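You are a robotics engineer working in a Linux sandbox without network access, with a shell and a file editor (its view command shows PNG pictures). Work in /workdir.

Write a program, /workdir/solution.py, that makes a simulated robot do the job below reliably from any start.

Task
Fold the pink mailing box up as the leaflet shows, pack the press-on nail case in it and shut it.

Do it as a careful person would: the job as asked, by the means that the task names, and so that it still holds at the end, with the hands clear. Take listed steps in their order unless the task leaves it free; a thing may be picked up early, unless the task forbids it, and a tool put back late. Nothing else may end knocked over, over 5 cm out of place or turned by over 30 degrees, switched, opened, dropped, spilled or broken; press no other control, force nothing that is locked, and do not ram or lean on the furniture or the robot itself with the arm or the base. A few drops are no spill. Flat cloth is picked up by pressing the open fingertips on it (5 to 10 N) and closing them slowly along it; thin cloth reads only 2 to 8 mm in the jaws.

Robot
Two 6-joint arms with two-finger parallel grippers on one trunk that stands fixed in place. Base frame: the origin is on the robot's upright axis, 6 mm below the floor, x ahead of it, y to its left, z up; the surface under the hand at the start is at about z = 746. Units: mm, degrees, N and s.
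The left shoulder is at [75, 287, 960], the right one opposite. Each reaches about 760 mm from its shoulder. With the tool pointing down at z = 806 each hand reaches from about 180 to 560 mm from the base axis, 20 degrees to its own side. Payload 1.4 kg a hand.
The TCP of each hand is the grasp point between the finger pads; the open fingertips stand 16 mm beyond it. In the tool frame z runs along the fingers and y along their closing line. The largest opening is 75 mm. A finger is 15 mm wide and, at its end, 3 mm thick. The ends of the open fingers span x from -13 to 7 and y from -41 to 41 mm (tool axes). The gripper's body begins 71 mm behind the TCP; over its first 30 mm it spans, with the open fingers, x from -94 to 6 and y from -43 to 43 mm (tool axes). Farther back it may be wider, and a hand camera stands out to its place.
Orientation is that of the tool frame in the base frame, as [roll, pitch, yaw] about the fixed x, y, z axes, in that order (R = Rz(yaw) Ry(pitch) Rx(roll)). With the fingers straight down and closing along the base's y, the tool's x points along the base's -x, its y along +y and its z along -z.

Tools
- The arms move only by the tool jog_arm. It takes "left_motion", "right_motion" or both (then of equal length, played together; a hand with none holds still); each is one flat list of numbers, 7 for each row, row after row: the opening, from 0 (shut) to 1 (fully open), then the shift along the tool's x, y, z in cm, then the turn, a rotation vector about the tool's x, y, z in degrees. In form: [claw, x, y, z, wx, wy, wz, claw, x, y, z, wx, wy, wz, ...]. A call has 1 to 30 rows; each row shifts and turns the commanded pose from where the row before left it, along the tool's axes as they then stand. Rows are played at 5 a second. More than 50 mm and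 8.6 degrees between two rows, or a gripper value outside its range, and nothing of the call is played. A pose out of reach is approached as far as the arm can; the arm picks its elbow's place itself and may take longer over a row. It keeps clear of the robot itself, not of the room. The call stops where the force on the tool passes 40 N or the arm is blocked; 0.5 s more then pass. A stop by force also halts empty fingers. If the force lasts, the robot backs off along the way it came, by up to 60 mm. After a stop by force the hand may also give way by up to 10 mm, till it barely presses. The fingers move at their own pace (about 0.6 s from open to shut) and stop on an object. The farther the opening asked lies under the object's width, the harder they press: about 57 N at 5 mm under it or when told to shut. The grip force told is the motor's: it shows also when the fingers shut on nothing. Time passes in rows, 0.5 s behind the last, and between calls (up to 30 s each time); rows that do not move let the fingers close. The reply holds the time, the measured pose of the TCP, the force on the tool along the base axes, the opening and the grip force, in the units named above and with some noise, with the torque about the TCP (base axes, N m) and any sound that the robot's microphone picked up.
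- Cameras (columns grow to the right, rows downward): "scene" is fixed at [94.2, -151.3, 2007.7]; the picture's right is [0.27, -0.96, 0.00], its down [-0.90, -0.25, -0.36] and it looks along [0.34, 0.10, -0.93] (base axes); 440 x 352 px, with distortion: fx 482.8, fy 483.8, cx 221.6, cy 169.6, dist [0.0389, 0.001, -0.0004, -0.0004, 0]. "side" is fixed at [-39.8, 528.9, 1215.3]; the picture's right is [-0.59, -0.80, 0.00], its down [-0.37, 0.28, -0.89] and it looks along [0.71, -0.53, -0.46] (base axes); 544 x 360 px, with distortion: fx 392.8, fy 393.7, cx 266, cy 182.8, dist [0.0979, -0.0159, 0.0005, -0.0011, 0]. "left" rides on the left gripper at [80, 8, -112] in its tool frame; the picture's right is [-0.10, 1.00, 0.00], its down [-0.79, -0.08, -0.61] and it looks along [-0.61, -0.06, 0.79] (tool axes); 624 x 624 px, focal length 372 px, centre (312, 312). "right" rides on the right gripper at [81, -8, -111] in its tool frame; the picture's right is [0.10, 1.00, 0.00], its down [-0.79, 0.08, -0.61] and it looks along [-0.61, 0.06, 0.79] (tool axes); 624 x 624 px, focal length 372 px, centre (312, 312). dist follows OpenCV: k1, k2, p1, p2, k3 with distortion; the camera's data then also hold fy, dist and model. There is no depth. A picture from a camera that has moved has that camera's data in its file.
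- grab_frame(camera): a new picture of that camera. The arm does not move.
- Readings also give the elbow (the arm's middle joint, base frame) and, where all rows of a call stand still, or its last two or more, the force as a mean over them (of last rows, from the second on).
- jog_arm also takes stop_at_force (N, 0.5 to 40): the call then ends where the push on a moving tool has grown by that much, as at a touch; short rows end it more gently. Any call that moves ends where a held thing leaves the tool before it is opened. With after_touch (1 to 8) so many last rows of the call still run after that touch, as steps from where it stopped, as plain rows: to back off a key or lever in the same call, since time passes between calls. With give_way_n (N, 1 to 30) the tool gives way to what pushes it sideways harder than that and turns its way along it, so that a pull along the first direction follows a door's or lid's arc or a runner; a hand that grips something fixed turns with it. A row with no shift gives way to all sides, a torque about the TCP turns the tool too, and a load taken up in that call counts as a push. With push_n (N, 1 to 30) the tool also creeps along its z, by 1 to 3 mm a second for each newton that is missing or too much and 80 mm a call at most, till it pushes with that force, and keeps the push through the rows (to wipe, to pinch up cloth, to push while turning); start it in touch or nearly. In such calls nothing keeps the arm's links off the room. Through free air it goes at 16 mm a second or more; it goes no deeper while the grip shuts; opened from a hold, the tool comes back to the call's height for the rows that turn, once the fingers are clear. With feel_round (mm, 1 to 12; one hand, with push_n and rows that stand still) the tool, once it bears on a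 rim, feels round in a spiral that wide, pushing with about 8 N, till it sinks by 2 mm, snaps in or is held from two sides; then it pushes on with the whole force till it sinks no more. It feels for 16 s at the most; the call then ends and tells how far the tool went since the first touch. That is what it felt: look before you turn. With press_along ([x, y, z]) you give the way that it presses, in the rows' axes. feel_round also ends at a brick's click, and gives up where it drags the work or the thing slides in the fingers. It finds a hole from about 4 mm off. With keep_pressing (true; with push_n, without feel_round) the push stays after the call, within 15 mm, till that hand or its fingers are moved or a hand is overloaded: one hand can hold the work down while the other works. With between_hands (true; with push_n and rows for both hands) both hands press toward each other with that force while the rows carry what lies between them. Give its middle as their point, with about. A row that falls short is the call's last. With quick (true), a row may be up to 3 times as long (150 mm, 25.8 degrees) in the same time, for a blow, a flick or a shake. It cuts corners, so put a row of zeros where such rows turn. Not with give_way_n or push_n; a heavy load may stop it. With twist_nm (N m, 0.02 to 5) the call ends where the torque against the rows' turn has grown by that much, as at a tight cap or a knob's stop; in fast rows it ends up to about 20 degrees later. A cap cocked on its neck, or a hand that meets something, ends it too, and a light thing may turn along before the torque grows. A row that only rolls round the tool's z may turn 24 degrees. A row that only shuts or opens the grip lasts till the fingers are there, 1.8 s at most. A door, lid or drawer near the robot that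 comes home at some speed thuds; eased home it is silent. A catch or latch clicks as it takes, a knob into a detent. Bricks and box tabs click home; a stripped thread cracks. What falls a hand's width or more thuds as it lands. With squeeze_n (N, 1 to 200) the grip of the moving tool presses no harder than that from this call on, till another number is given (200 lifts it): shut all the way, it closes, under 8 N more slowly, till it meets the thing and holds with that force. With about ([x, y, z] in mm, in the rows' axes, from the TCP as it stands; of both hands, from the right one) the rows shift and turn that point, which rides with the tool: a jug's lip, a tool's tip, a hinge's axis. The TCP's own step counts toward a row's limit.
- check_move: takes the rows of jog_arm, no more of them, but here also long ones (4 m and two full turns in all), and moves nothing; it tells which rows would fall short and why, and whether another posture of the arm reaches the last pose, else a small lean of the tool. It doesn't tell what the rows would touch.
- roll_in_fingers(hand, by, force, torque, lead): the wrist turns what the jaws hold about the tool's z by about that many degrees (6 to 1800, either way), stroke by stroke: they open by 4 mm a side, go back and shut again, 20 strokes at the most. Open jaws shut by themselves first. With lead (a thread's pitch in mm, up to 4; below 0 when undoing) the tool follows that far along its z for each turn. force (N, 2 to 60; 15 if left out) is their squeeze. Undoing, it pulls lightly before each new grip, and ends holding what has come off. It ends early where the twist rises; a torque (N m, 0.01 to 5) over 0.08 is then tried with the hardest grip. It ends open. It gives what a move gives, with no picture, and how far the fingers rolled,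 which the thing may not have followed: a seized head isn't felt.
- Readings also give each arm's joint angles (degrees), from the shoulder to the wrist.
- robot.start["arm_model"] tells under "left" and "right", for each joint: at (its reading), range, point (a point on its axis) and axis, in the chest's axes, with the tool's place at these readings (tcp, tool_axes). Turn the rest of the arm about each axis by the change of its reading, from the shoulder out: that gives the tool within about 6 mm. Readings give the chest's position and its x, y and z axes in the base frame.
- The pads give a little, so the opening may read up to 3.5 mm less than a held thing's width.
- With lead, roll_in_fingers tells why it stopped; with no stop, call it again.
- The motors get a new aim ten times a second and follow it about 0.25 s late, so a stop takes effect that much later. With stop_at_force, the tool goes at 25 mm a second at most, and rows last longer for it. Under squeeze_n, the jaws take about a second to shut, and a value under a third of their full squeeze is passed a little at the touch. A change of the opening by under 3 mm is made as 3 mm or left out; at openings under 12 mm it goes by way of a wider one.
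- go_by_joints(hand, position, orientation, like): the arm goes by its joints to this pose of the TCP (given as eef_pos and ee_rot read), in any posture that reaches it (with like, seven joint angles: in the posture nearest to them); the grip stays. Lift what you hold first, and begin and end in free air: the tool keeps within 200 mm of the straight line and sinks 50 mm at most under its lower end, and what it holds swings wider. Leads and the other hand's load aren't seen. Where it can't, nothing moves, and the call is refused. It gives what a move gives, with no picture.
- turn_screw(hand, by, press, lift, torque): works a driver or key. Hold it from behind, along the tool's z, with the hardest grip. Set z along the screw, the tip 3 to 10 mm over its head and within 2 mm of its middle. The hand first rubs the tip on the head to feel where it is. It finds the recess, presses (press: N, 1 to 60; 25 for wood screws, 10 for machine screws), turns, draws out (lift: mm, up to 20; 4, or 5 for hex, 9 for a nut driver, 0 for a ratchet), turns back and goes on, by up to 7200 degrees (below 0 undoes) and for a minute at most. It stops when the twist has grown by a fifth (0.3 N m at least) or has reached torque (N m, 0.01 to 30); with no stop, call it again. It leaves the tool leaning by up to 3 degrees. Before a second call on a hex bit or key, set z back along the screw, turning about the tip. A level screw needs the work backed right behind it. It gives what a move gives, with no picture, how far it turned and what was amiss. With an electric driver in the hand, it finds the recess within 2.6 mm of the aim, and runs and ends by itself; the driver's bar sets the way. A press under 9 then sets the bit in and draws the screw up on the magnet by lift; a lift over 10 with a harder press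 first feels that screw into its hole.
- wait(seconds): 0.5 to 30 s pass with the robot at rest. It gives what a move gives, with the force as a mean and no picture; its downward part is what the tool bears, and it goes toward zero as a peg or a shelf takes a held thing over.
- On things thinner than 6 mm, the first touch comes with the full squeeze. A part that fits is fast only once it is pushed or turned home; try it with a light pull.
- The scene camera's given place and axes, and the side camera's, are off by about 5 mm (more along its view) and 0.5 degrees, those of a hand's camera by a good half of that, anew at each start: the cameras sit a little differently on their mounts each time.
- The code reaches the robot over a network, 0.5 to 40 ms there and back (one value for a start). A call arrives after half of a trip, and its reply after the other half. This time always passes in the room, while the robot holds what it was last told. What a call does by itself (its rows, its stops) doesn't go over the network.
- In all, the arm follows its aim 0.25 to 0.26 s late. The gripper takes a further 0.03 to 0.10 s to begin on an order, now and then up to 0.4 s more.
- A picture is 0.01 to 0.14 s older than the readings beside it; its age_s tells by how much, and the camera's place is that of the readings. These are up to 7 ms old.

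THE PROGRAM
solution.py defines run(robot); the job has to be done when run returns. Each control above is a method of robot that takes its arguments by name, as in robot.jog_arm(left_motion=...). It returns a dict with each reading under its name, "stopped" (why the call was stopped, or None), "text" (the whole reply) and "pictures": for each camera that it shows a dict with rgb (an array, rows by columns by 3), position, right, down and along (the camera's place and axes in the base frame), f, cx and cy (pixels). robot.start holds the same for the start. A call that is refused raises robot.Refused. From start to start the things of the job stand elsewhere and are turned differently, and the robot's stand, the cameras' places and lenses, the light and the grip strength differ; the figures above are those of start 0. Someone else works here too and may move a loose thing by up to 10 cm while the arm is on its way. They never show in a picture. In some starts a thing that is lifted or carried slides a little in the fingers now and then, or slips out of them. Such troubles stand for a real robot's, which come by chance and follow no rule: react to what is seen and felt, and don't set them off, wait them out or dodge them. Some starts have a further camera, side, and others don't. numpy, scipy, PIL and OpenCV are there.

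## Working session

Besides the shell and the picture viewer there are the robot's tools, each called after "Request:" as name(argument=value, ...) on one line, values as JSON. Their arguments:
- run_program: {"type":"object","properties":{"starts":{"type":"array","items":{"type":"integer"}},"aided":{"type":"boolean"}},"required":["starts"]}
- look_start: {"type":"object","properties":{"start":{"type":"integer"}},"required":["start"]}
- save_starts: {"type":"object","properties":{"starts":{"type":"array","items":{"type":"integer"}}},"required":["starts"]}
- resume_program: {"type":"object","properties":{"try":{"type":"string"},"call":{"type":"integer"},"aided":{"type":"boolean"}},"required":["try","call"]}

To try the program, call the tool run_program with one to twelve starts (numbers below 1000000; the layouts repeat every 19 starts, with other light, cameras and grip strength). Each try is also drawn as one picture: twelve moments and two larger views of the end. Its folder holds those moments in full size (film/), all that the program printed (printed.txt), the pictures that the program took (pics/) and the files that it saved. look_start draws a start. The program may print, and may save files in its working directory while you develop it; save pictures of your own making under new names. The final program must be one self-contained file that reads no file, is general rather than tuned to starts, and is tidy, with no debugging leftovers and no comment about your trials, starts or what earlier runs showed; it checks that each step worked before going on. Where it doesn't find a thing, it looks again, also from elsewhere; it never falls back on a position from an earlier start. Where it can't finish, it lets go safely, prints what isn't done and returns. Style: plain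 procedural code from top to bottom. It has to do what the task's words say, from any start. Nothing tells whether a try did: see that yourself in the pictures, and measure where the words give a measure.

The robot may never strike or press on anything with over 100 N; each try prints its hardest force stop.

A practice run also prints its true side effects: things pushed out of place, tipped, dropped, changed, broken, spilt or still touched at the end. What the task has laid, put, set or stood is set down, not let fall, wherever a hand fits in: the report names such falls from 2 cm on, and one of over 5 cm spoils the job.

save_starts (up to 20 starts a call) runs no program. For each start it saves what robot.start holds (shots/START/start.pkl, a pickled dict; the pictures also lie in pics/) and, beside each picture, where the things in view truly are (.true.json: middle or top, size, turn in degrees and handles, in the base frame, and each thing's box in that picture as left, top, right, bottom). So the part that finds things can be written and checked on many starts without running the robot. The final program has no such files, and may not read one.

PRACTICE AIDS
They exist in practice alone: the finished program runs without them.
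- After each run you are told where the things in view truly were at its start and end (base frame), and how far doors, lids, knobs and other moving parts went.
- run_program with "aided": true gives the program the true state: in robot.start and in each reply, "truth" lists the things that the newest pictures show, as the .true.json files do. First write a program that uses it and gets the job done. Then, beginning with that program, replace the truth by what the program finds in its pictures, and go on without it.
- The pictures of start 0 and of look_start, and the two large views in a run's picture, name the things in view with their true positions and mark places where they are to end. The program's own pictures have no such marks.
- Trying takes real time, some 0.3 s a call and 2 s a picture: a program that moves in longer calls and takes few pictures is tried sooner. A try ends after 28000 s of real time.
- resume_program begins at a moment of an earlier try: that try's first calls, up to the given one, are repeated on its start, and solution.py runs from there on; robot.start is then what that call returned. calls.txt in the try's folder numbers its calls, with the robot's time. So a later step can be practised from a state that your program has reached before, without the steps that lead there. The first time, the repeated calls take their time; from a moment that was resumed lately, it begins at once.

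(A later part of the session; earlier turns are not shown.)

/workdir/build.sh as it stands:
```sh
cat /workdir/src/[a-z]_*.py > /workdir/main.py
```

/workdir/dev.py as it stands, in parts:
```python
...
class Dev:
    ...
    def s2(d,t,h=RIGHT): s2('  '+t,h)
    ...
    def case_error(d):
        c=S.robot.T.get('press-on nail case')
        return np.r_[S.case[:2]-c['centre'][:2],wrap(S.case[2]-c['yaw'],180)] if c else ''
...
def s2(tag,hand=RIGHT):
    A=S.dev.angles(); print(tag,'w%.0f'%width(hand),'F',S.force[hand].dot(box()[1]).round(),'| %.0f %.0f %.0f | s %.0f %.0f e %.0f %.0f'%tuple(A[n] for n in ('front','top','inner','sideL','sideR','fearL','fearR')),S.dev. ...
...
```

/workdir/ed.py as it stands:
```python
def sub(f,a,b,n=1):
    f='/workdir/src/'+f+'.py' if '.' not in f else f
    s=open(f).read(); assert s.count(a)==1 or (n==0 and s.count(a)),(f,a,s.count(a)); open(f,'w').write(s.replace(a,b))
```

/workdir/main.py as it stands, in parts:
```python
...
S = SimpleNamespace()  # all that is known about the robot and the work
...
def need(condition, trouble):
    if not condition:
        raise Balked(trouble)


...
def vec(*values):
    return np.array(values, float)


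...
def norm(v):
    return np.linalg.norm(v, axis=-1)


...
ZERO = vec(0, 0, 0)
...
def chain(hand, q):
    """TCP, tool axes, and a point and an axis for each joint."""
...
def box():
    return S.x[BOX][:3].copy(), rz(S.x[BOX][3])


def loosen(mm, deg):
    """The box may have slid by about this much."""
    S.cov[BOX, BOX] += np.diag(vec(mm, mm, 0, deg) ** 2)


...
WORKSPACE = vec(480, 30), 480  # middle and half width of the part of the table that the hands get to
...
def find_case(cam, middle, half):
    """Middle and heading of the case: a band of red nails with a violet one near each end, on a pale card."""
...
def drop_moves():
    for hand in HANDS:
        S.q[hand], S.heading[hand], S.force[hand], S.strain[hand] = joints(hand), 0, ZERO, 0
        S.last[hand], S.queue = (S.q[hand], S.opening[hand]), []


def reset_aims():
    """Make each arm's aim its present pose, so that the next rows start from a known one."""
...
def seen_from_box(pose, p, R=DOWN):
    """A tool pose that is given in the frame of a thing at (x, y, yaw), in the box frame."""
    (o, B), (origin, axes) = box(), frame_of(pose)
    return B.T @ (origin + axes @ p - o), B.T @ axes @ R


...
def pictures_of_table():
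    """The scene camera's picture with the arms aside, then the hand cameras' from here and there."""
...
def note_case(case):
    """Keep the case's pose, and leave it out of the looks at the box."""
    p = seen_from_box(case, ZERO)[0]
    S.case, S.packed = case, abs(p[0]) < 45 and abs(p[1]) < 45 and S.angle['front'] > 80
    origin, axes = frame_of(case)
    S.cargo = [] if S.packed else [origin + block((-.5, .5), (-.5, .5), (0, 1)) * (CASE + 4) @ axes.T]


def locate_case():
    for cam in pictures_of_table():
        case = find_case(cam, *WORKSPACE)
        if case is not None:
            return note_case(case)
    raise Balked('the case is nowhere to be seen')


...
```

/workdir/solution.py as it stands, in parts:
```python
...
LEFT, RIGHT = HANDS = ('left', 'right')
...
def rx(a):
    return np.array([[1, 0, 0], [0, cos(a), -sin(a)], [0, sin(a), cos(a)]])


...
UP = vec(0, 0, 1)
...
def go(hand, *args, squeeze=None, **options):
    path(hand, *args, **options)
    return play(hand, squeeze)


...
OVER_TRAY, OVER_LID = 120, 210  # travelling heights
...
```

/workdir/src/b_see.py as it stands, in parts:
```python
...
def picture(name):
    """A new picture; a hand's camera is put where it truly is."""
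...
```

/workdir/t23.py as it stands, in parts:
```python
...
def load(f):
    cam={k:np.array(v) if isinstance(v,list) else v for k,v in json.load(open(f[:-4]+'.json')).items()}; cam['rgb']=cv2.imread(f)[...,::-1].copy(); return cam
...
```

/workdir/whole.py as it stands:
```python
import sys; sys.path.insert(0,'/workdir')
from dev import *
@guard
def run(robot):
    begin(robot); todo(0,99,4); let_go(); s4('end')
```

View /workdir/tmp/a.png

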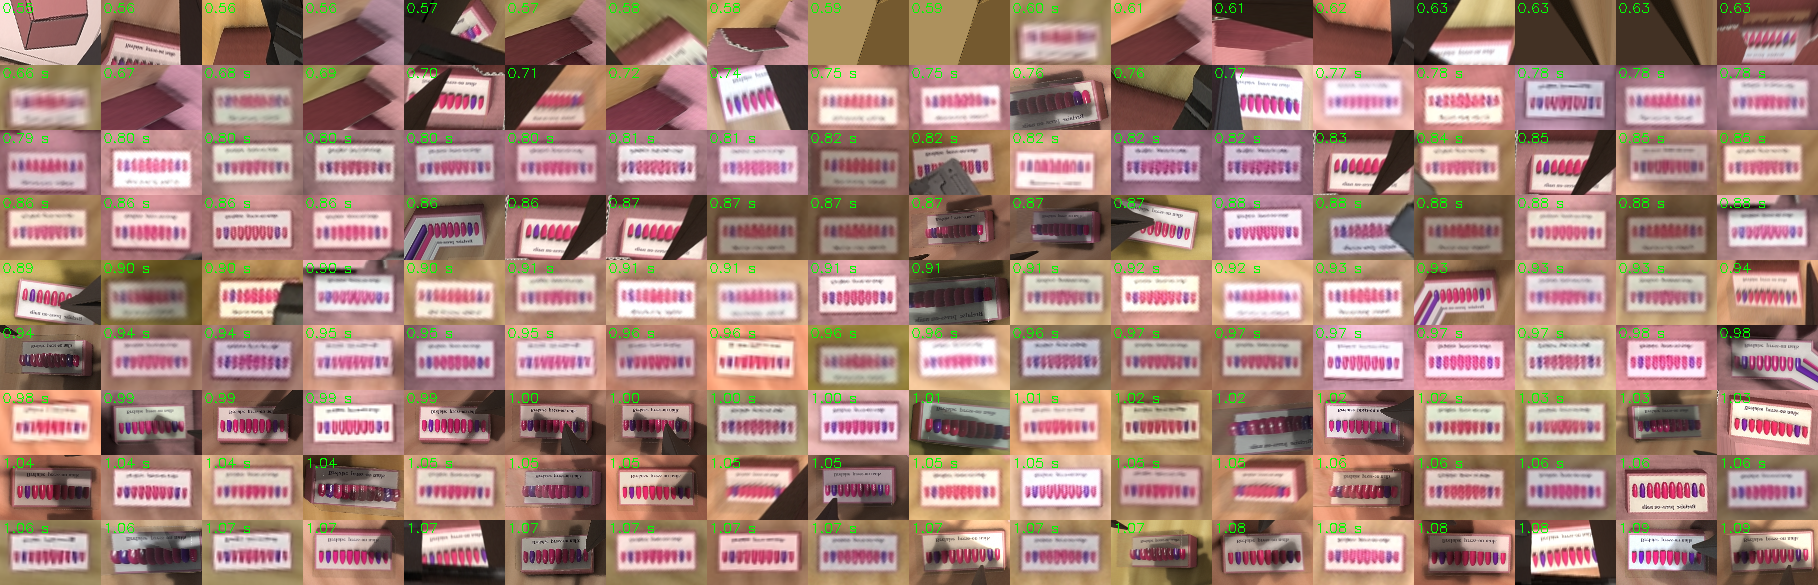

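```bash
cd /workdir; python3 - <<'E'
from ed import sub
sub('c_find',"""    return vec(*pose) if score > .6 else None
""","""    blurred = cam['position'][2] - box()[0][2] > 600
    return vec(*pose) if score > (.6 if blurred else .74) else None
""")
sub('g_case','''def locate_case():
    for cam in pictures_of_table():
        case = find_case(cam, *WORKSPACE)
        if case is not None:
            return note_case(case)
    raise''','''def locate_case(*cams):
    """Find the case in these pictures or else in new ones, passing over places where a near look has missed it."""
    for cam in itertools.chain(cams, pictures_of_table()):
        case = find_case(cam, *WORKSPACE)
        if case is not None and all(norm(case[:2] - spot) > 20 for spot in S.missed):
            return note_case(case)
    S.missed = []
    raise''')
sub('g_case','''        need(case is not None, 'the case is not where it was')
''','''        S.missed = [*S.missed, S.case[:2]] if case is None else []
        need(case is not None, 'the case is not where it was')
''')
sub('g_case','''    loosen(3, 1)
    locate_case()
''','''    loosen(3, 1)
    locate_case(picture(hand))
    print('  packed %.2f' % S.dev.score, seen_from_box(S.case, ZERO)[0], S.dev.case_error())  #dev
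''')
sub('z_run','''    reset_aims()
    drop_moves()
''','''    S.missed = []
    reset_aims()
    drop_moves()
''')
E
for d in runs/094_start28 runs/094_start30 runs/094_start22; do grep -A22 'MARK pinched' $d/dev.txt | grep -v MARK | grep -E 'press|pinch' | cut -c1-90; grep -E 'done|^end' $d/dev.txt | grep -o 'top=[0-9]*' | tr '\n' ' '; echo; tail -12 $d/dev.txt | grep press | cut -c1-150; done
```

```text
  press [ 67. -60.  46.] w17 F [ 0.  0. -8.] | 91 58 121 | s 90 92 e 90 90 [409.  45.  14.
  press [ 66. -59.  44.] w17 F [  0.   0. -20.] | 91 59 121 | s 90 92 e 90 90 [409.  45.  
    pinch w12 F [0. 0. 0.] | 90 81 98 | s 89 89 e 90 90 [409.  44.  14.]
  press [ 64. -55.  33.] w17 F [  0.   0. -28.] | 90 90 91 | s 89 89 e 90 90 [409.  44.  1
top=88 top=88 top=88 top=88 top=88 top=86 top=86 
  press [ -3. -46.  58.] [ 0.1 -0.4  0.2 -0.4  0.1  0.4] | b 87 l 92 f 88 w 96 99 e 89 89 s 89 89 t 86 [426. -19. 730.  16.]
  press [  1. -45.  50.] [ 0.2 -0.4  0.3 -1.2  0.1  0.8] | b 87 l 92 f 88 w 96 99 e 89 89 s 89 89 t 86 [426. -19. 730.  16.]
  press [  1. -45.  47.] [ 0.1 -0.5  0.3 -0.9  0.1  0.8] | b 87 l 93 f 86 w 96 99 e 89 89 s 89 89 t 86 [426. -19. 730.  16.]
  press [  2. -46.  46.] [-0.  -0.4  0.4 -1.   0.1  0.8] | b 87 l 93 f 86 w 96 99 e 89 89 s 89 89 t 86 [427. -19. 730.  16.]
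  press [  2. -45.  45.] [-0.  -0.3  0.4 -0.6  0.2  0.5] | b 87 l 94 f 86 w 96 99 e 90 89 s 89 89 t 86 [427. -19. 730.  16.]
  press [ 65. -60.  45.] w17 F [ 0.  0. -8.] | 90 65 115 | s 88 92 e 90 90 [404.  44.  15.
  press [ 63. -58.  40.] w17 F [  0.   0. -20.] | 90 65 115 | s 88 92 e 90 90 [404.  44.  
    pinch w13 F [0. 0. 0.] | 90 69 108 | s 88 88 e 90 90 [404.  44.  15.]
    pinch w9 F [0. 0. 0.] | 90 71 109 | s 88 88 e 90 90 [404.  44.  15.]
  press [ 63. -57.  38.] w17 F [  0.   0. -24.] | 90 71 109 | s 88 88 e 90 90 [404.  44.  
    pinch w13 F [0. 0. 0.] | 90 82 97 | s 89 89 e 90 90 [404.  44.  15.]
  press [ 62. -54.  30.] w17 F [  0.   0. -28.] | 91 90 91 | s 89 89 e 90 90 [405.  46.  1
top=88 top=88 top=88 top=88 top=88 top=86 top=86 
  press [ -3. -46.  55.] [-0.1 -0.2  0.1  0.  -0.1  0. ] | b 87 l 91 f 88 w 97 99 e 89 89 s 89 89 t 86 [431. -20. 744.  16.]
  press [  0. -45.  52.] [-0.2 -0.5  0.1 -0.4 -0.3  0. ] | b 87 l 91 f 88 w 97 99 e 89 89 s 89 89 t 86 [431. -20. 744.  16.]
  press [ -1. -46.  46.] [-0.3 -0.1 -0.2  0.1 -0.4 -0. ] | b 87 l 93 f 86 w 97 99 e 89 89 s 89 89 t 86 [431. -20. 744.  16.]
  press [ -1. -45.  46.] [-0.3  0.2 -0.6  0.2 -0.6 -0.1] | b 87 l 93 f 86 w 97 99 e 89 89 s 89 89 t 86 [431. -20. 744.  16.]
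  press [ -1. -45.  44.] [-0.4  0.3 -0.9  0.5 -0.4 -0.1] | b 87 l 94 f 86 w 97 99 e 89 89 s 89 89 t 86 [431. -20. 744.  16.]
  press [ 62. -59.  46.] w18 F [ 0.  0. -8.] | 91 59 120 | s 88 92 e 90 90 [392.  53.  14.
  press [ 62. -58.  45.] w18 F [  0.   0. -20.] | 91 59 120 | s 88 92 e 90 90 [392.  52.  
    pinch w13 F [0. 0. 0.] | 89 82 97 | s 89 89 e 90 90 [392.  53.  14.]
  press [ 57. -55.  35.] w18 F [  0.   0. -28.] | 90 90 90 | s 89 89 e 90 90 [392.  53.  1
top=89 top=89 top=89 top=89 top=89 top=87 top=87 
  press [ -0. -45.  57.] [-0.1 -0.3  0.4 -0.1  0.1 -0.2] | b 87 l 90 f 89 w 96 99 e 89 89 s 89 89 t 87 [425. -23. 734.  13.]
  press [  1. -45.  52.] [-0.1 -0.6  0.6 -0.3  0.3 -0.5] | b 87 l 90 f 88 w 96 99 e 89 89 s 89 89 t 87 [425. -23. 734.  13.]
  press [ -0. -45.  47.] [-0.1 -0.3  0.   0.8  0.4 -0.7] | b 87 l 93 f 87 w 96 99 e 89 89 s 89 89 t 87 [425. -23. 734.  13.]
  press [ -0. -45.  46.] [-0.2  0.1 -0.5  1.4  0.4 -0.8] | b 87 l 93 f 86 w 96 99 e 89 89 s 89 89 t 87 [425. -23. 734.  13.]
  press [ -1. -46.  44.] [-0.2  0.2 -0.6  1.4  0.5 -0.8] | b 87 l 94 f 86 w 96 99 e 89 89 s 89 89 t 87 [425. -23. 734.  13.]Traceback (most recent call last):
  File "<stdin>", line 2, in <module>
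  File "/workdir/ed.py", line 3, in sub
    s=open(f).read(); assert s.count(a)==1 or (n==0 and s.count(a)),(f,a,s.count(a)); open(f,'w').write(s.replace(a,b))
                             ^^^^^^^^^^^^^^^^^^^^^^^^^^^^^^^^^^^^^^
AssertionError: ('/workdir/src/c_find.py', '    return vec(*pose) if score > .6 else None\n', 0)
```

```bash
cd /workdir; python3 - <<'E'
from ed import sub
sub('c_find',"""    return vec(*pose) if score > .5 else None
""","""    blurred = cam['position'][2] - box()[0][2] > 600
    return vec(*pose) if score > (.6 if blurred else .74) else None
""")
sub('g_case','''def locate_case():
    for cam in pictures_of_table():
        case = find_case(cam, *WORKSPACE)
        if case is not None:
            return note_case(case)
    raise''','''def locate_case(*cams):
    """Find the case in these pictures or else in new ones, passing over places where a near look has missed it."""
    for cam in itertools.chain(cams, pictures_of_table()):
        case = find_case(cam, *WORKSPACE)
        if case is not None and all(norm(case[:2] - spot) > 20 for spot in S.missed):
            return note_case(case)
    S.missed = []
    raise''')
sub('g_case','''        need(case is not None, 'the case is not where it was')
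''','''        S.missed = [*S.missed, S.case[:2]] if case is None else []
        need(case is not None, 'the case is not where it was')
''')
sub('g_case','''    loosen(3, 1)
    locate_case()
''','''    loosen(3, 1)
    locate_case(picture(hand))
    print('  packed %.2f' % S.dev.score, seen_from_box(S.case, ZERO)[0], S.dev.case_error())  #dev
''')
sub('z_run','''    reset_aims()
    drop_moves()
''','''    S.missed = []
    reset_aims()
    drop_moves()
''')
E
for d in runs/09[234]_*; do echo -n "${d#runs/} "; grep -E 'done' $d/dev.txt | grep -o 'top=[0-9]*' | tail -7 | cut -c5- | tr '\n' ' '; echo; done | column -c 200
```

```text
bash: column: command not found
```

```bash
cd /workdir; for d in runs/09[234]_*; do echo -n "${d#runs/} "; grep -E 'done' $d/dev.txt | grep -o 'top=[0-9]*' | tail -7 | cut -c5- | tr '\n' ' '; echo; done | paste - - -
```

```text
092_start15 86 86 86 85 85 82 	092_start16 90 90 90 90 90 88 	092_start18 89 89 89 89 89 86 
092_start2 92 92 92 92 92 89 89 	092_start3 87 87 87 87 87 85 85 	092_start4 92 92 92 92 92 89 89 
092_start5 89 89 89 89 89 87 87 	092_start7 89 89 89 89 89 87 87 	093_start10 93 93 92 92 92 84 84 
093_start11 	093_start12 90 90 90 90 90 88 88 	093_start13 92 92 92 92 92 89 89 
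093_start14 92 92 92 92 92 90 90 	093_start17 88 88 88 88 88 85 85 	093_start34 92 91 91 91 91 89 89 
093_start35 89 89 89 89 89 86 86 	093_start37 	093_start9 88 88 88 88 88 
094_start19 91 91 91 91 91 88 86 	094_start20 89 89 89 89 89 87 87 	094_start22 89 89 89 89 89 87 87 
094_start25 88 88 88 88 88 86 84 	094_start27 90 90 90 90 90 88 88 	094_start28 88 88 88 88 88 86 86 
094_start30 88 88 88 88 88 86 86 	094_start37 89 89 89 89 89 87 86 	
```

```bash
cd /workdir; cat runs/095_start45/printed.txt runs/095_start54/printed.txt runs/095_start48/printed.txt; grep -n -i -B3 -A1 'stop' runs/095_start54/calls.txt | cut -c1-250 | head -20; head -5 runs/095_start54/calls.txt | cut -c1-200
python3 - <<'E'
from ed import sub
sub('h_lid',"""    S.guesses, S.height = [dict(back=a, lid=0) for a in (0, 20, 35, 50)], OVER_LID
    go(RIGHT, pivot + rx(13) @ (grip - pivot), rx(13) @ R, force=-2 * UP, rows=5, wait=2)
""","""    S.dev.s2('gripped')  #dev
    S.guesses, S.height = [dict(back=a, lid=0) for a in (0, 20, 35, 50)], OVER_LID
    go(RIGHT, pivot + rx(13) @ (grip - pivot), rx(13) @ R, force=-2 * UP, rows=5, wait=2)
    S.dev.s2('tipped')  #dev
""")
sub('h_lid',"""    go(RIGHT, grip, R, force=-8 * UP, rows=4)
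""","""    go(RIGHT, grip, R, force=-8 * UP, rows=4)
    S.dev.s2('down')  #dev
""")
sub('h_lid',"""    go(LEFT, wait=2)
    go(RIGHT, grip, opening=44, wait=3)
""","""    go(LEFT, wait=2)
    S.dev.s2('bent')  #dev
    go(RIGHT, grip, opening=44, wait=3)
    S.dev.s2('open')  #dev
""")
E
sh build.sh; cp whole.py solution.py
```

```text
Trouble with the left hand's survey: right hand, stopped in row 5 (right hand): the force on the tool passed its limit at 40 N (the readings are from after the stop); the commanded pose is now the measured one
Trouble with the back ears: it does not look done
Trouble with the left hand's survey: left hand, stopped in row 4 (left hand): the force on the tool passed its limit at 40 N (the readings are from after the stop); the commanded pose is now the measured one
Trouble with the right side: left hand, stopped in row 1 (left hand): the force on the tool passed its limit at 40 N (the readings are from after the stop); the commanded pose is now the measured one
1 0.8 s go_by_joints
2 1.5 s go_by_joints
3 3.0 s jog_arm
4 4.5 s jog_arm
5 4.5 s grab_frame
```

Request:
run_program(starts=[42,45,48,50,54], aided=true)

```text
start 42: the program ran to its end; ended at 1004 s after 472 calls; force stops 0; side effects: none; picture: runs/096_start42/film.png
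truly, at the start (base frame, mm): pink mailing box middle [437.0, 188.0, 737.0], turned 89.0 degrees; press-on nail case middle [662.0, 37.0, 746.0], turned -99.0 degrees; pink mailing box inside top [435.0, 188.0, 738.0], turned 89.0 degrees; pink mailing box right back ear middle [348.0, 297.0, 737.0], turned to 0.0 degrees (shut 90.0, open 0.0); pink mailing box right side middle [438.0, 296.0, 737.0], turned to 0.0 degrees (shut 90.0, open 0.0); pink mailing box right lid wing middle [259.0, 289.0, 737.0], turned to 0.0 degrees (shut 90.0, open 0.0); pink mailing box back wall middle [346.0, 190.0, 737.0], turned to -0.0 degrees (shut 90.0, open 0.0); pink mailing box lid middle [260.0, 191.0, 737.0], turned to -0.0 degrees (shut 90.0, open 0.0); pink mailing box right front ear middle [531.0, 295.0, 737.0], turned to -0.0 degrees (shut 90.0, open 0.0); pink mailing box lid flap middle [179.0, 192.0, 737.0], turned to 0.0 degrees (shut 90.0, open 0.0); pink mailing box front wall middle [528.0, 187.0, 737.0], turned to -0.0 degrees (shut 90.0, open 0.0); pink mailing box left back ear middle [345.0, 82.0, 737.0], turned to 0.0 degrees (shut 90.0, open 0.0); pink mailing box left lid wing middle [256.0, 93.0, 737.0], turned to 0.0 degrees (shut 90.0, open 0.0); pink mailing box wall top middle [552.0, 186.0, 737.0], turned to -0.0 degrees (shut 90.0, open 0.0); pink mailing box left side middle [435.0, 80.0, 737.0], turned to 0.0 degrees (shut 90.0, open 0.0); pink mailing box inner wall middle [577.0, 186.0, 737.0], turned to 0.0 degrees (shut 90.0, open 0.0)
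truly, at the end (base frame, mm): pink mailing box middle [432.0, 35.0, 737.0], turned 14.0 degrees; press-on nail case middle [431.0, 40.0, 749.0], turned -165.0 degrees; pink mailing box inside top [432.0, 36.0, 738.0], turned 14.0 degrees; pink mailing box left back ear middle [355.0, 84.0, 759.0], turned to 89.4 degrees (shut 90.0, open 0.0); pink mailing box back wall middle [415.0, 103.0, 758.0], turned to 87.1 degrees (shut 90.0, open 0.0); pink mailing box right back ear middle [477.0, 114.0, 759.0], turned to 89.6 degrees (shut 90.0, open 0.0); pink mailing box lid middle [430.0, 42.0, 780.0], turned to 93.0 degrees (shut 90.0, open 0.0); pink mailing box left front ear middle [390.0, -44.0, 759.0], turned to 89.5 degrees (shut 90.0, open 0.0); pink mailing box left lid wing middle [354.0, 20.0, 764.0], turned to 98.3 degrees (shut 90.0, open 0.0); pink mailing box wall top middle [448.0, -29.0, 780.0], turned to 85.3 degrees (shut 90.0, open 0.0); pink mailing box left side middle [348.0, 14.0, 758.0], turned to 89.1 degrees (shut 90.0, open 0.0); pink mailing box front wall middle [449.0, -33.0, 758.0], turned to 89.3 degrees (shut 90.0, open 0.0); pink mailing box inner wall middle [447.0, -26.0, 759.0], turned to 93.7 degrees (shut 90.0, open 0.0); pink mailing box lid flap middle [446.0, -21.0, 762.0], turned to 86.5 degrees (shut 90.0, open 0.0); pink mailing box right lid wing middle [511.0, 59.0, 764.0], turned to 87.8 degrees (shut 90.0, open 0.0); leaflet middle [608.0, 502.0, 868.0], turned -45.0 degrees
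truly, parts that move: pink mailing box right back ear turns from 90 (shut) to 0 (open) degrees: 0 at the start, -8.5 to 172 on the way, 89.6 at the end; pink mailing box right side turns from 90 (shut) to 0 (open) degrees: 0 at the start, 0 to 138.1 on the way, 89.1 at the end; pink mailing box right lid wing turns from 90 (shut) to 0 (open) degrees: 0 at the start, 0 to 172 on the way, 87.8 at the end; pink mailing box back wall turns from 90 (shut) to 0 (open) degrees: -0 at the start, -0.7 to 90.7 on the way, 87.1 at the end; pink mailing box lid turns from 90 (shut) to 0 (open) degrees: -0 at the start, -0 to 93 on the way, 93 at the end; pink mailing box right front ear turns from 90 (shut) to 0 (open) degrees: -0 at the start, -8.5 to 172 on the way, 89.5 at the end; pink mailing box lid flap turns from 90 (shut) to 0 (open) degrees: 0 at the start, 0 to 129.7 on the way, 86.5 at the end; pink mailing box front wall turns from 90 (shut) to 0 (open) degrees: -0 at the start, -0.8 to 91.8 on the way, 89.3 at the end
end | b 87 l 93 f 86 w 98 88 e 89 90 s 89 89 t 85 [432.  35. 736.  14.]

start 45: the program ran to its end; ended at 1146 s after 530 calls; force stops 0; side effects: none; picture: runs/096_start45/film.png
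truly, at the start (base frame, mm): pink mailing box middle [517.0, 9.0, 734.0], turned 48.0 degrees; press-on nail case middle [643.0, -288.0, 744.0], turned -94.0 degrees; pink mailing box inside top [515.0, 11.0, 736.0], turned 48.0 degrees; pink mailing box left lid wing middle [318.0, 56.0, 734.0], turned to 0.0 degrees (shut 90.0, open 0.0); pink mailing box lid middle [386.0, 127.0, 734.0], turned to 0.0 degrees (shut 90.0, open 0.0); pink mailing box lid flap middle [325.0, 182.0, 734.0], turned to 0.0 degrees (shut 90.0, open 0.0); pink mailing box left back ear middle [377.0, -10.0, 734.0], turned to 0.0 degrees (shut 90.0, open 0.0); pink mailing box back wall middle [449.0, 70.0, 734.0], turned to -0.0 degrees (shut 90.0, open 0.0); pink mailing box right lid wing middle [449.0, 202.0, 734.0], turned to 0.0 degrees (shut 90.0, open 0.0); pink mailing box right back ear middle [522.0, 150.0, 734.0], turned to 0.0 degrees (shut 90.0, open 0.0); pink mailing box left side middle [444.0, -71.0, 734.0], turned to 0.0 degrees (shut 90.0, open 0.0); pink mailing box right side middle [589.0, 90.0, 734.0], turned to 0.0 degrees (shut 90.0, open 0.0); pink mailing box left front ear middle [513.0, -133.0, 734.0], turned to -0.0 degrees (shut 90.0, open 0.0); pink mailing box front wall middle [584.0, -51.0, 734.0], turned to -0.0 degrees (shut 90.0, open 0.0); pink mailing box wall top middle [602.0, -68.0, 734.0], turned to -0.0 degrees (shut 90.0, open 0.0); pink mailing box right front ear middle [658.0, 28.0, 734.0], turned to -0.0 degrees (shut 90.0, open 0.0)
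truly, at the end (base frame, mm): pink mailing box middle [433.0, -7.0, 734.0], turned 17.0 degrees; press-on nail case middle [428.0, 1.0, 747.0], turned 16.0 degrees; pink mailing box inside top [433.0, -6.0, 736.0], turned 17.0 degrees; pink mailing box left front ear middle [395.0, -88.0, 756.0], turned to 89.5 degrees (shut 90.0, open 0.0); pink mailing box wall top middle [452.0, -71.0, 778.0], turned to 79.7 degrees (shut 90.0, open 0.0); pink mailing box back wall middle [413.0, 60.0, 756.0], turned to 87.1 degrees (shut 90.0, open 0.0); pink mailing box left back ear middle [354.0, 38.0, 756.0], turned to 89.5 degrees (shut 90.0, open 0.0); pink mailing box left side middle [350.0, -33.0, 756.0], turned to 89.2 degrees (shut 90.0, open 0.0); pink mailing box front wall middle [453.0, -74.0, 756.0], turned to 89.4 degrees (shut 90.0, open 0.0); pink mailing box left lid wing middle [355.0, -26.0, 761.0], turned to 97.9 degrees (shut 90.0, open 0.0); pink mailing box inner wall middle [451.0, -67.0, 758.0], turned to 99.2 degrees (shut 90.0, open 0.0); pink mailing box lid flap middle [450.0, -63.0, 759.0], turned to 86.3 degrees (shut 90.0, open 0.0); pink mailing box right back ear middle [474.0, 74.0, 756.0], turned to 89.5 degrees (shut 90.0, open 0.0); pink mailing box lid middle [431.0, -1.0, 777.0], turned to 93.2 degrees (shut 90.0, open 0.0); pink mailing box right front ear middle [509.0, -53.0, 756.0], turned to 89.5 degrees (shut 90.0, open 0.0); pink mailing box right lid wing middle [508.0, 20.0, 761.0], turned to 97.0 degrees (shut 90.0, open 0.0)
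truly, parts that move: pink mailing box left lid wing turns from 90 (shut) to 0 (open) degrees: 0 at the start, 0 to 172 on the way, 97.9 at the end; pink mailing box lid turns from 90 (shut) to 0 (open) degrees: 0 at the start, -0.1 to 93.2 on the way, 93.2 at the end; pink mailing box lid flap turns from 90 (shut) to 0 (open) degrees: 0 at the start, 0 to 131 on the way, 86.3 at the end; pink mailing box left back ear turns from 90 (shut) to 0 (open) degrees: 0 at the start, -11.9 to 172 on the way, 89.5 at the end; pink mailing box back wall turns from 90 (shut) to 0 (open) degrees: -0 at the start, -0.8 to 90.7 on the way, 87.1 at the end; pink mailing box right lid wing turns from 90 (shut) to 0 (open) degrees: 0 at the start, 0 to 172 on the way, 97 at the end; pink mailing box right back ear turns from 90 (shut) to 0 (open) degrees: 0 at the start, -7.9 to 172 on the way, 89.5 at the end; pink mailing box left side turns from 90 (shut) to 0 (open) degrees: 0 at the start, 0 to 139.8 on the way, 89.2 at the end
Trouble with the back ears: it does not look done
Trouble with the back ears: it does not look done
end | b 87 l 93 f 86 w 98 97 e 90 90 s 89 89 t 80 [433.  -7. 732.  17.]

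start 48: the program ran to its end; ended at 1080 s after 504 calls; force stops 0; side effects: none; picture: runs/096_start48/film.png
truly, at the start (base frame, mm): pink mailing box middle [484.0, -33.0, 749.0], turned 30.0 degrees; press-on nail case middle [634.0, -296.0, 759.0], turned -87.0 degrees; pink mailing box inside top [483.0, -32.0, 751.0], turned 30.0 degrees; pink mailing box left lid wing middle [309.0, 72.0, 749.0], turned to 0.0 degrees (shut 90.0, open 0.0); pink mailing box left back ear middle [345.0, -10.0, 749.0], turned to 0.0 degrees (shut 90.0, open 0.0); pink mailing box lid middle [395.0, 119.0, 749.0], turned to 0.0 degrees (shut 90.0, open 0.0); pink mailing box lid flap middle [354.0, 189.0, 749.0], turned to 0.0 degrees (shut 90.0, open 0.0); pink mailing box back wall middle [438.0, 45.0, 749.0], turned to -0.0 degrees (shut 90.0, open 0.0); pink mailing box left side middle [390.0, -88.0, 749.0], turned to 0.0 degrees (shut 90.0, open 0.0); pink mailing box right lid wing middle [478.0, 171.0, 749.0], turned to 0.0 degrees (shut 90.0, open 0.0); pink mailing box right back ear middle [531.0, 99.0, 749.0], turned to 0.0 degrees (shut 90.0, open 0.0); pink mailing box left front ear middle [437.0, -168.0, 749.0], turned to -0.0 degrees (shut 90.0, open 0.0); pink mailing box right side middle [577.0, 21.0, 749.0], turned to 0.0 degrees (shut 90.0, open 0.0); pink mailing box front wall middle [530.0, -112.0, 749.0], turned to -0.0 degrees (shut 90.0, open 0.0); pink mailing box wall top middle [542.0, -133.0, 749.0], turned to -0.0 degrees (shut 90.0, open 0.0); pink mailing box inner wall middle [555.0, -154.0, 749.0], turned to 0.0 degrees (shut 90.0, open 0.0)
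truly, at the end (base frame, mm): pink mailing box middle [430.0, -15.0, 749.0], turned 15.0 degrees; press-on nail case middle [425.0, -13.0, 762.0], turned 16.0 degrees; pink mailing box inside top [430.0, -13.0, 751.0], turned 15.0 degrees; pink mailing box left front ear middle [390.0, -94.0, 771.0], turned to 89.5 degrees (shut 90.0, open 0.0); pink mailing box wall top middle [447.0, -79.0, 793.0], turned to 83.9 degrees (shut 90.0, open 0.0); pink mailing box front wall middle [448.0, -82.0, 771.0], turned to 89.3 degrees (shut 90.0, open 0.0); pink mailing box inner wall middle [446.0, -75.0, 772.0], turned to 95.1 degrees (shut 90.0, open 0.0); pink mailing box left side middle [346.0, -38.0, 771.0], turned to 89.1 degrees (shut 90.0, open 0.0); pink mailing box lid flap middle [445.0, -71.0, 774.0], turned to 86.3 degrees (shut 90.0, open 0.0); pink mailing box back wall middle [412.0, 53.0, 771.0], turned to 87.1 degrees (shut 90.0, open 0.0); pink mailing box left lid wing middle [352.0, -32.0, 776.0], turned to 96.6 degrees (shut 90.0, open 0.0); pink mailing box left back ear middle [353.0, 32.0, 771.0], turned to 89.4 degrees (shut 90.0, open 0.0); pink mailing box right back ear middle [473.0, 65.0, 771.0], turned to 89.3 degrees (shut 90.0, open 0.0); pink mailing box lid middle [428.0, -8.0, 792.0], turned to 93.2 degrees (shut 90.0, open 0.0); pink mailing box right front ear middle [505.0, -63.0, 771.0], turned to 89.5 degrees (shut 90.0, open 0.0); teal towel middle [537.0, 539.0, 776.0], its own corners [[451.0, 636.0, 748.0], [554.0, 536.0, 748.0], [669.0, 521.0, 748.0], [484.0, 580.0, 812.0]], 17% lying open
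truly, parts that move: pink mailing box left lid wing turns from 90 (shut) to 0 (open) degrees: 0 at the start, 0 to 172 on the way, 96.6 at the end; pink mailing box left back ear turns from 90 (shut) to 0 (open) degrees: 0 at the start, -15.4 to 172 on the way, 89.4 at the end; pink mailing box lid turns from 90 (shut) to 0 (open) degrees: 0 at the start, -0.1 to 93.2 on the way, 93.2 at the end; pink mailing box lid flap turns from 90 (shut) to 0 (open) degrees: 0 at the start, 0 to 140 on the way, 86.3 at the end; pink mailing box back wall turns from 90 (shut) to 0 (open) degrees: -0 at the start, -0.6 to 90.7 on the way, 87.1 at the end; pink mailing box left side turns from 90 (shut) to 0 (open) degrees: 0 at the start, 0 to 141.7 on the way, 89.1 at the end; pink mailing box right lid wing turns from 90 (shut) to 0 (open) degrees: 0 at the start, 0 to 172 on the way, 92.9 at the end; pink mailing box right back ear turns from 90 (shut) to 0 (open) degrees: 0 at the start, -25.6 to 172 on the way, 89.3 at the end
Trouble with packing the case: right hand, stopped in row 6 (right hand): the held thing left the tool; the commanded pose is now the measured one
end | b 87 l 93 f 86 w 97 93 e 89 89 s 89 89 t 84 [430. -15. 748.  15.]

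start 50: the program ran to its end; ended at 991 s after 463 calls; force stops 1, the hardest at 40 N; side effects: none; picture: runs/096_start50/film.png
truly, at the start (base frame, mm): pink mailing box middle [442.0, 228.0, 742.0], turned 76.0 degrees; press-on nail case middle [663.0, -12.0, 752.0], turned -56.0 degrees; pink mailing box inside top [440.0, 229.0, 744.0], turned 76.0 degrees; pink mailing box back wall middle [354.0, 250.0, 742.0], turned to -0.0 degrees (shut 90.0, open 0.0); pink mailing box lid middle [270.0, 270.0, 742.0], turned to 0.0 degrees (shut 90.0, open 0.0); pink mailing box left lid wing middle [245.0, 175.0, 742.0], turned to 0.0 degrees (shut 90.0, open 0.0); pink mailing box left back ear middle [329.0, 145.0, 742.0], turned to 0.0 degrees (shut 90.0, open 0.0); pink mailing box right lid wing middle [291.0, 366.0, 742.0], turned to 0.0 degrees (shut 90.0, open 0.0); pink mailing box lid flap middle [192.0, 289.0, 742.0], turned to 0.0 degrees (shut 90.0, open 0.0); pink mailing box right back ear middle [380.0, 354.0, 742.0], turned to 0.0 degrees (shut 90.0, open 0.0); pink mailing box left side middle [416.0, 123.0, 742.0], turned to 0.0 degrees (shut 90.0, open 0.0); pink mailing box right side middle [467.0, 333.0, 742.0], turned to 0.0 degrees (shut 90.0, open 0.0); pink mailing box front wall middle [530.0, 207.0, 742.0], turned to -0.0 degrees (shut 90.0, open 0.0); pink mailing box left front ear middle [507.0, 101.0, 742.0], turned to -0.0 degrees (shut 90.0, open 0.0); pink mailing box wall top middle [554.0, 201.0, 742.0], turned to -0.0 degrees (shut 90.0, open 0.0); pink mailing box right front ear middle [557.0, 311.0, 742.0], turned to -0.0 degrees (shut 90.0, open 0.0)
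truly, at the end (base frame, mm): pink mailing box middle [430.0, -16.0, 742.0], turned 15.0 degrees; press-on nail case middle [425.0, -8.0, 755.0], turned 17.0 degrees; pink mailing box inside top [430.0, -15.0, 744.0], turned 15.0 degrees; pink mailing box left front ear middle [390.0, -96.0, 764.0], turned to 89.5 degrees (shut 90.0, open 0.0); pink mailing box wall top middle [447.0, -80.0, 786.0], turned to 86.4 degrees (shut 90.0, open 0.0); pink mailing box front wall middle [448.0, -83.0, 764.0], turned to 89.3 degrees (shut 90.0, open 0.0); pink mailing box inner wall middle [446.0, -76.0, 765.0], turned to 92.6 degrees (shut 90.0, open 0.0); pink mailing box left side middle [346.0, -39.0, 764.0], turned to 89.2 degrees (shut 90.0, open 0.0); pink mailing box lid flap middle [445.0, -72.0, 767.0], turned to 86.0 degrees (shut 90.0, open 0.0); pink mailing box left lid wing middle [352.0, -33.0, 769.0], turned to 97.7 degrees (shut 90.0, open 0.0); pink mailing box back wall middle [412.0, 51.0, 764.0], turned to 87.1 degrees (shut 90.0, open 0.0); pink mailing box left back ear middle [353.0, 31.0, 764.0], turned to 89.4 degrees (shut 90.0, open 0.0); pink mailing box right back ear middle [473.0, 64.0, 764.0], turned to 89.3 degrees (shut 90.0, open 0.0); leaflet middle [594.0, 493.0, 874.0], turned -55.0 degrees; pink mailing box lid middle [428.0, -9.0, 785.0], turned to 93.5 degrees (shut 90.0, open 0.0); pink mailing box right front ear middle [505.0, -64.0, 764.0], turned to 89.5 degrees (shut 90.0, open 0.0)
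truly, parts that move: pink mailing box back wall turns from 90 (shut) to 0 (open) degrees: -0 at the start, -0.6 to 90.7 on the way, 87.1 at the end; pink mailing box lid turns from 90 (shut) to 0 (open) degrees: 0 at the start, 0 to 93.5 on the way, 93.5 at the end; pink mailing box left lid wing turns from 90 (shut) to 0 (open) degrees: 0 at the start, 0 to 172 on the way, 97.7 at the end; pink mailing box left back ear turns from 90 (shut) to 0 (open) degrees: 0 at the start, -10 to 172 on the way, 89.4 at the end; pink mailing box right lid wing turns from 90 (shut) to 0 (open) degrees: 0 at the start, 0 to 172 on the way, 96.3 at the end; pink mailing box lid flap turns from 90 (shut) to 0 (open) degrees: 0 at the start, 0 to 133.7 on the way, 86 at the end; pink mailing box right back ear turns from 90 (shut) to 0 (open) degrees: 0 at the start, -7.1 to 172 on the way, 89.3 at the end; pink mailing box left side turns from 90 (shut) to 0 (open) degrees: 0 at the start, 0 to 139.4 on the way, 89.2 at the end
Trouble with the back ears: left hand, stopped in row 20 (left hand): the force on the tool passed its limit at 40 N (the readings are from after the stop); the commanded pose is now the measured one
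end | b 87 l 94 f 86 w 98 96 e 89 89 s 89 89 t 86 [430. -16. 740.  15.]

start 54: the program ran to its end; ended at 990 s after 481 calls; force stops 0; side effects: none; picture: runs/096_start54/film.png
truly, at the start (base frame, mm): pink mailing box middle [347.0, 76.0, 744.0], turned 40.0 degrees; press-on nail case middle [381.0, -203.0, 754.0], turned 118.0 degrees; pink mailing box inside top [346.0, 77.0, 746.0], turned 40.0 degrees; pink mailing box left front ear middle [325.0, -65.0, 744.0], turned to -0.0 degrees (shut 90.0, open 0.0); pink mailing box inner wall middle [438.0, -31.0, 744.0], turned to 0.0 degrees (shut 90.0, open 0.0); pink mailing box wall top middle [422.0, -12.0, 744.0], turned to -0.0 degrees (shut 90.0, open 0.0); pink mailing box back wall middle [288.0, 145.0, 744.0], turned to -0.0 degrees (shut 90.0, open 0.0); pink mailing box front wall middle [406.0, 7.0, 744.0], turned to -0.0 degrees (shut 90.0, open 0.0); pink mailing box lid middle [233.0, 210.0, 744.0], turned to 0.0 degrees (shut 90.0, open 0.0); pink mailing box left side middle [265.0, 6.0, 744.0], turned to 0.0 degrees (shut 90.0, open 0.0); pink mailing box right back ear middle [371.0, 214.0, 744.0], turned to 0.0 degrees (shut 90.0, open 0.0); pink mailing box right lid wing middle [306.0, 276.0, 744.0], turned to 0.0 degrees (shut 90.0, open 0.0); pink mailing box left back ear middle [206.0, 74.0, 744.0], turned to 0.0 degrees (shut 90.0, open 0.0); pink mailing box right side middle [429.0, 146.0, 744.0], turned to 0.0 degrees (shut 90.0, open 0.0); pink mailing box left lid wing middle [156.0, 148.0, 744.0], turned to 0.0 degrees (shut 90.0, open 0.0); pink mailing box lid flap middle [180.0, 272.0, 744.0], turned to 0.0 degrees (shut 90.0, open 0.0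)
truly, at the end (base frame, mm): pink mailing box middle [425.0, -17.0, 744.0], turned 16.0 degrees; press-on nail case middle [425.0, -11.0, 757.0], turned -164.0 degrees; pink mailing box inside top [425.0, -16.0, 746.0], turned 16.0 degrees; pink mailing box left front ear middle [386.0, -97.0, 766.0], turned to 89.5 degrees (shut 90.0, open 0.0); pink mailing box wall top middle [443.0, -81.0, 787.0], turned to 86.9 degrees (shut 90.0, open 0.0); pink mailing box front wall middle [444.0, -84.0, 766.0], turned to 89.3 degrees (shut 90.0, open 0.0); pink mailing box left side middle [342.0, -42.0, 766.0], turned to 89.2 degrees (shut 90.0, open 0.0); pink mailing box inner wall middle [442.0, -77.0, 766.0], turned to 92.2 degrees (shut 90.0, open 0.0); pink mailing box lid flap middle [441.0, -73.0, 769.0], turned to 86.1 degrees (shut 90.0, open 0.0); pink mailing box left lid wing middle [347.0, -35.0, 771.0], turned to 98.0 degrees (shut 90.0, open 0.0); pink mailing box back wall middle [406.0, 50.0, 766.0], turned to 87.1 degrees (shut 90.0, open 0.0); pink mailing box left back ear middle [347.0, 29.0, 766.0], turned to 89.4 degrees (shut 90.0, open 0.0); pink mailing box right back ear middle [467.0, 63.0, 766.0], turned to 89.4 degrees (shut 90.0, open 0.0); pink mailing box lid middle [423.0, -11.0, 786.0], turned to 93.4 degrees (shut 90.0, open 0.0); pink mailing box right front ear middle [501.0, -64.0, 766.0], turned to 89.5 degrees (shut 90.0, open 0.0); leaflet middle [668.0, 216.0, 875.0], turned -60.0 degrees
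truly, parts that move: pink mailing box left front ear turns from 90 (shut) to 0 (open) degrees: -0 at the start, -10.2 to 172 on the way, 89.5 at the end; pink mailing box inner wall turns from 90 (shut) to 0 (open) degrees: 0 at the start, 0 to 122.2 on the way, 92.2 at the end; pink mailing box wall top turns from 90 (shut) to 0 (open) degrees: -0 at the start, -0.2 to 90.4 on the way, 86.9 at the end; pink mailing box back wall turns from 90 (shut) to 0 (open) degrees: -0 at the start, -0.6 to 90.7 on the way, 87.1 at the end; pink mailing box front wall turns from 90 (shut) to 0 (open) degrees: -0 at the start, -0.1 to 90.9 on the way, 89.3 at the end; pink mailing box lid turns from 90 (shut) to 0 (open) degrees: 0 at the start, -0.1 to 93.4 on the way, 93.4 at the end; pink mailing box left side turns from 90 (shut) to 0 (open) degrees: 0 at the start, 0 to 138.9 on the way, 89.2 at the end; pink mailing box right back ear turns from 90 (shut) to 0 (open) degrees: 0 at the start, -10.6 to 172 on the way, 89.4 at the end
end | b 87 l 93 f 86 w 98 97 e 89 89 s 89 89 t 87 [425. -17. 742.  16.]
```

```bash
cd /workdir; for s in 42 45 48 50 54; do d=runs/096_start$s; echo -n "$s: "; grep -E 'done' $d/dev.txt | grep -o 'top=[0-9]*' | tail -7 | cut -c5- | tr '\n' ' ';  grep -E '^  (gripped|tipped|down|bent|open) ' $d/dev.txt | sed 's/F .*\] |//; s/| s.*//' | tr -d '\n'; echo; done; grep -B7 -A6 'Trouble' runs/096_start45/dev.txt | cut -c1-210; echo; grep -B5 -A6 'Trouble' runs/096_start50/dev.txt | cut -c1-210
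```

```text
42: 88 88 88 88 88 85 85   gripped w9  89 87 93   tipped w9  89 87 93   down w9  90 87 94   bent w9  90 87 94   open w44  89 85 94 
45: 84 84 84 84 84 81 80   gripped w9  90 84 97   tipped w9  90 83 97   down w9  90 83 97   bent w9  90 83 97   open w44  89 81 98 
48: 88 88 88 88 88 86 84   gripped w9  90 88 92   tipped w9  89 88 92   down w9  90 88 93   bent w9  90 88 93   open w44  89 86 93 
50: 89 89 89 89 89 86 86   gripped w9  89 89 92   tipped w9  89 88 92   down w9  90 88 92   bent w9  90 88 92   open w44  89 86 93 
54: 89 89 89 89 89 87 87   gripped w9  90 89 92   tipped w9  89 89 92   down w9  90 89 92   bent w9  90 89 92   open w44  89 87 92 
  sideR l fan-10 est 38 true 37  [-4.5 -6.2] L0 30/40 30/40 46/36 74/34
  sideR l fan-10 est 78 true 78  58/55 98/33 107/32 118/28 124/26 131/23 138/18 138/15
  MARK s7 135
  done the right side #135 [416.  46. 734.  15.] est [-9. -1. -0. -1.] sideL=80(81) sideR=78(78)
  low score 5 (0)
  bearL est 14 true 12  max 12 side 89 w 0
  bearR est 92 true 92  max 172 side 90 w 7
Trouble with the back ears: it does not look done
  trouble #152 [415.  41. 734.  12.] est [-7. -2.  1. -0.] sideL=80(81) bearL=12(12) sideR=74(74) bearR=92(92)
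  drew l 3/3 [-89.3   0.   18.3]  w2.5
   to [410.  50.  15.] #162 [415.  54. 734.  16.] est [-10.  -3.   0.  -1.] sideL=79(80) bearL=12(13) sideR=74(72) bearR=92(92)
  low score 5 (0)
  bearL est 15 true 15  max 14 side 98 w 0
Trouble with the back ears: it does not look done
  trouble #174 [414.  48. 734.  13.] est [-7. -0.  1.  0.] sideL=80(81) bearL=15(15) sideR=74(73) bearR=92(92)
  low score 6 (0)
  bearL est 93 true 92  max 172 side 85 w 13
  MARK s8 189
  done the back ears #189 [421.  37. 734.   9.] est [-8. -3.  1. -0.] sideL=74(75) bearL=92(93) sideR=74(72) bearR=92(91)
  drew l 3/3 [-90.9   0.   17.9]  w2.5

  sideR l fan-10 est 38 true 38  [-2.  -6.5] L0 30/40 30/38 46/36 75/34
  sideR l fan-10 est 79 true 78  64/52 98/35 113/32 122/28 126/26 132/23 137/19 137/14
  MARK s7 122
  done the right side #122 [417.  59. 740.  16.] est [-7. -1. -2. -0.] sideL=80(79) sideR=78(79)
  stop 132 stopped in row 20 (left hand): the force on the tool passed its limit at 40 N (the readings are from after the stop); the commanded pose is now the measured one
Trouble with the back ears: left hand, stopped in row 20 (left hand): the force on the tool passed its limit at 40 N (the readings are from after the stop); the commanded pose is now the measured one
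  trouble #132 [418.  57. 740.  16.] est [-9. -2. -2.  1.] sideL=91(80) bearL=68(-1) sideR=78(78)
  bearL est 92 true 91  max 172 side 90 w 6
  bearR est 92 true 91  max 172 side 89 w 7
  MARK s8 156
  done the back ears #156 [418.  56. 740.  15.] est [-5. -4. -2. -1.] sideL=74(74) fearL=-1(-3) bearL=91(91) sideR=73(74) bearR=91(92)
  fearL est 93 true 92  max 172 side 90 w 7
```

```bash
cd /workdir; cat lg7.py; cat v2.py; grep -A22 'MARK pinched' runs/096_start45/dev.txt | grep -v MARK | grep -E 'press|pinch' | cut -c1-90; python3 lg7.py 096_start50 128 134 left; python3 lg7.py 096_start45 141 146 left;  python3 lg7.py 096_start45 168 172 left; ls runs/096_start45/look1[3-8]*.jpg runs/096_start50/look1[23]*.jpg | tr '\n' ' '
```

```text
import pickle,numpy as np,sys
np.set_printoptions(precision=0,suppress=True,linewidth=200)
L=pickle.load(open('runs/%s/log.pkl'%sys.argv[1],'rb')); a,b=map(int,sys.argv[2:4])
f=lambda v:' '.join('%.0f'%x for x in v)
for r in L:
    if a<=r['n']<=b: print(r['n'],' | '.join('%s p %s F %s q %s'%(h[0],f(r[h+'_eef_pos']),f(r[h+'_wrist_force']),f(np.delete(r[h+'_joint angles'],2))) for h in sys.argv[4:]))
import sys,glob,cv2,numpy as np
run=sys.argv[1]; ims=[]
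for a in sys.argv[2:]:
    if a.isdigit(): im=cv2.imread('runs/%s/look%03d.jpg'%(run,int(a)))[124:]
    else:
        x=sorted(glob.glob('runs/%s/pics/*.png'%run))[int(a)]; im=cv2.imread(x)
        if 'left' in x or 'right' in x: im=im[::-1,::-1][124:]
    ims.append(cv2.resize(im,(im.shape[1]*420//im.shape[0],420)))
cv2.imwrite('tmp/a.png',np.hstack(ims))
  press [ 62. -64.  45.] w17 F [ 0.  0. -8.] | 90 68 112 | s 88 92 e 90 90 [414.  54.  16.
  press [ 60. -61.  41.] w17 F [  0.   0. -20.] | 90 68 112 | s 88 92 e 90 90 [414.  54.  
    pinch w13 F [0. 0. 0.] | 90 80 99 | s 89 89 e 90 90 [414.  54.  16.]
  press [ 57. -59.  33.] w17 F [  0.   0. -28.] | 90 84 97 | s 89 89 e 90 90 [414.  54.  1
128 l p 272 127 822 F -0 -0 1 q 29 8 135 31 60 -80
130 l p 297 113 773 F -0 -0 0 q 34 18 137 7 75 -34
131 l p 297 114 773 F -1 0 0 q 34 18 137 7 75 -34
132 l p 297 114 773 F 0 -0 1 q 34 18 137 7 75 -34
133 l p 296 114 773 F -1 -0 0 q 34 18 137 7 75 -34
134 l p 305 300 1022 F 0 -0 -0 q 0 -0 95 80 90 -0
141 l p 264 120 814 F 1 -0 1 q 33 5 142 16 65 -51
143 l p 308 73 763 F -1 1 -1 q 40 22 137 -6 83 -10
144 l p 364 97 839 F -2 1 -1 q 30 14 125 14 77 -19
146 l p 511 178 817 F 0 -0 1 q 14 42 85 34 80 -24
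168 l p 261 124 814 F -0 1 1 q 33 4 143 16 65 -51
170 l p 302 100 762 F -2 6 4 q 39 21 138 -2 86 -10
171 l p 365 103 842 F -1 1 -0 q 30 13 125 14 78 -19
runs/096_start45/look135.jpg runs/096_start45/look138.jpg runs/096_start45/look142.jpg runs/096_start45/look145.jpg runs/096_start45/look147.jpg runs/096_start45/look150.jpg runs/096_start45/look155.jpg runs/096_start45/look157.jpg runs/096_start45/look162.jpg runs/096_start45/look165.jpg runs/096_start45/look169.jpg runs/096_start45/look172.jpg runs/096_start45/look177.jpg runs/096_start45/look180.jpg runs/096_start45/look184.jpg runs/096_start45/look187.jpg runs/096_start50/look122.jpg runs/096_start50/look125.jpg runs/096_start50/look129.jpg runs/096_start50/look139.jpg 
```

```bash
cd /workdir; python3 v2.py 096_start45 142 145 169 184; cp tmp/a.png tmp/b.png; python3 v2.py 096_start50 129; python3 -c "
import cv2,numpy as np
a=cv2.imread('tmp/b.png'); b=cv2.imread('tmp/a.png'); c=np.hstack([a,b]); cv2.imwrite('tmp/a.png',cv2.resize(c,None,fx=.75,fy=.75))"; sed -n 128,134p runs/096_start50/calls.txt; python3 - <<'E'
import pickle
L=pickle.load(open('/workdir/runs/096_start50/log.pkl','rb'))
for r in L:
    if r['n']==130: print(r['text'][:900])
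E
```

```text
128 270.0 s jog_arm
129 270.0 s grab_frame
130 274.6 s jog_arm
131 275.3 s go_by_joints
132 276.0 s go_by_joints
133 277.7 s jog_arm
134 283.2 s jog_arm
time_s: 274.6
left_eef_pos: [296.8, 113.2, 773.2]
left_ee_rot: [-178.0, 23.4, 109.1]
left_wrist_force: [-0.2, -0.4, 0.0]
left_torque: [-0.01, -0.06, 0.02]
left_gripper_width: 54.7
left_gripper_force: 0.0
left_joint angles: [34.5, 18.4, 0.0, 136.7, 6.8, 74.8, -34.3]
left_elbow: [145.1, 240.9, 1211.1]
right_eef_pos: [434.7, -33.0, 764.0]
right_ee_rot: [180.0, 24.6, -105.2]
right_wrist_force: [1.6, -1.0, 7.0]
right_torque: [0.04, 0.23, 0.06]
right_gripper_width: 75.0
right_gripper_force: 0.1
right_joint angles: [33.1, 44.9, 0.0, 93.5, 22.7, 73.9, -39.1]
right_elbow: [233.0, -187.0, 1147.0]
left joints allow a turn about the tool's z of: [80.0, -160.0]
chest position: [-0.2, -0.2, 960.0]
chest axes: [[1.0, 0.0, 0.0001], [0.0, 1.0, 0.0], [-0.0001, 0.0, 1.0]]
stops so far: 1, the hardest at 40 N
stopped in row 20 (left hand): the force on the tool passed its limit at 40 N (the readings are fro
```

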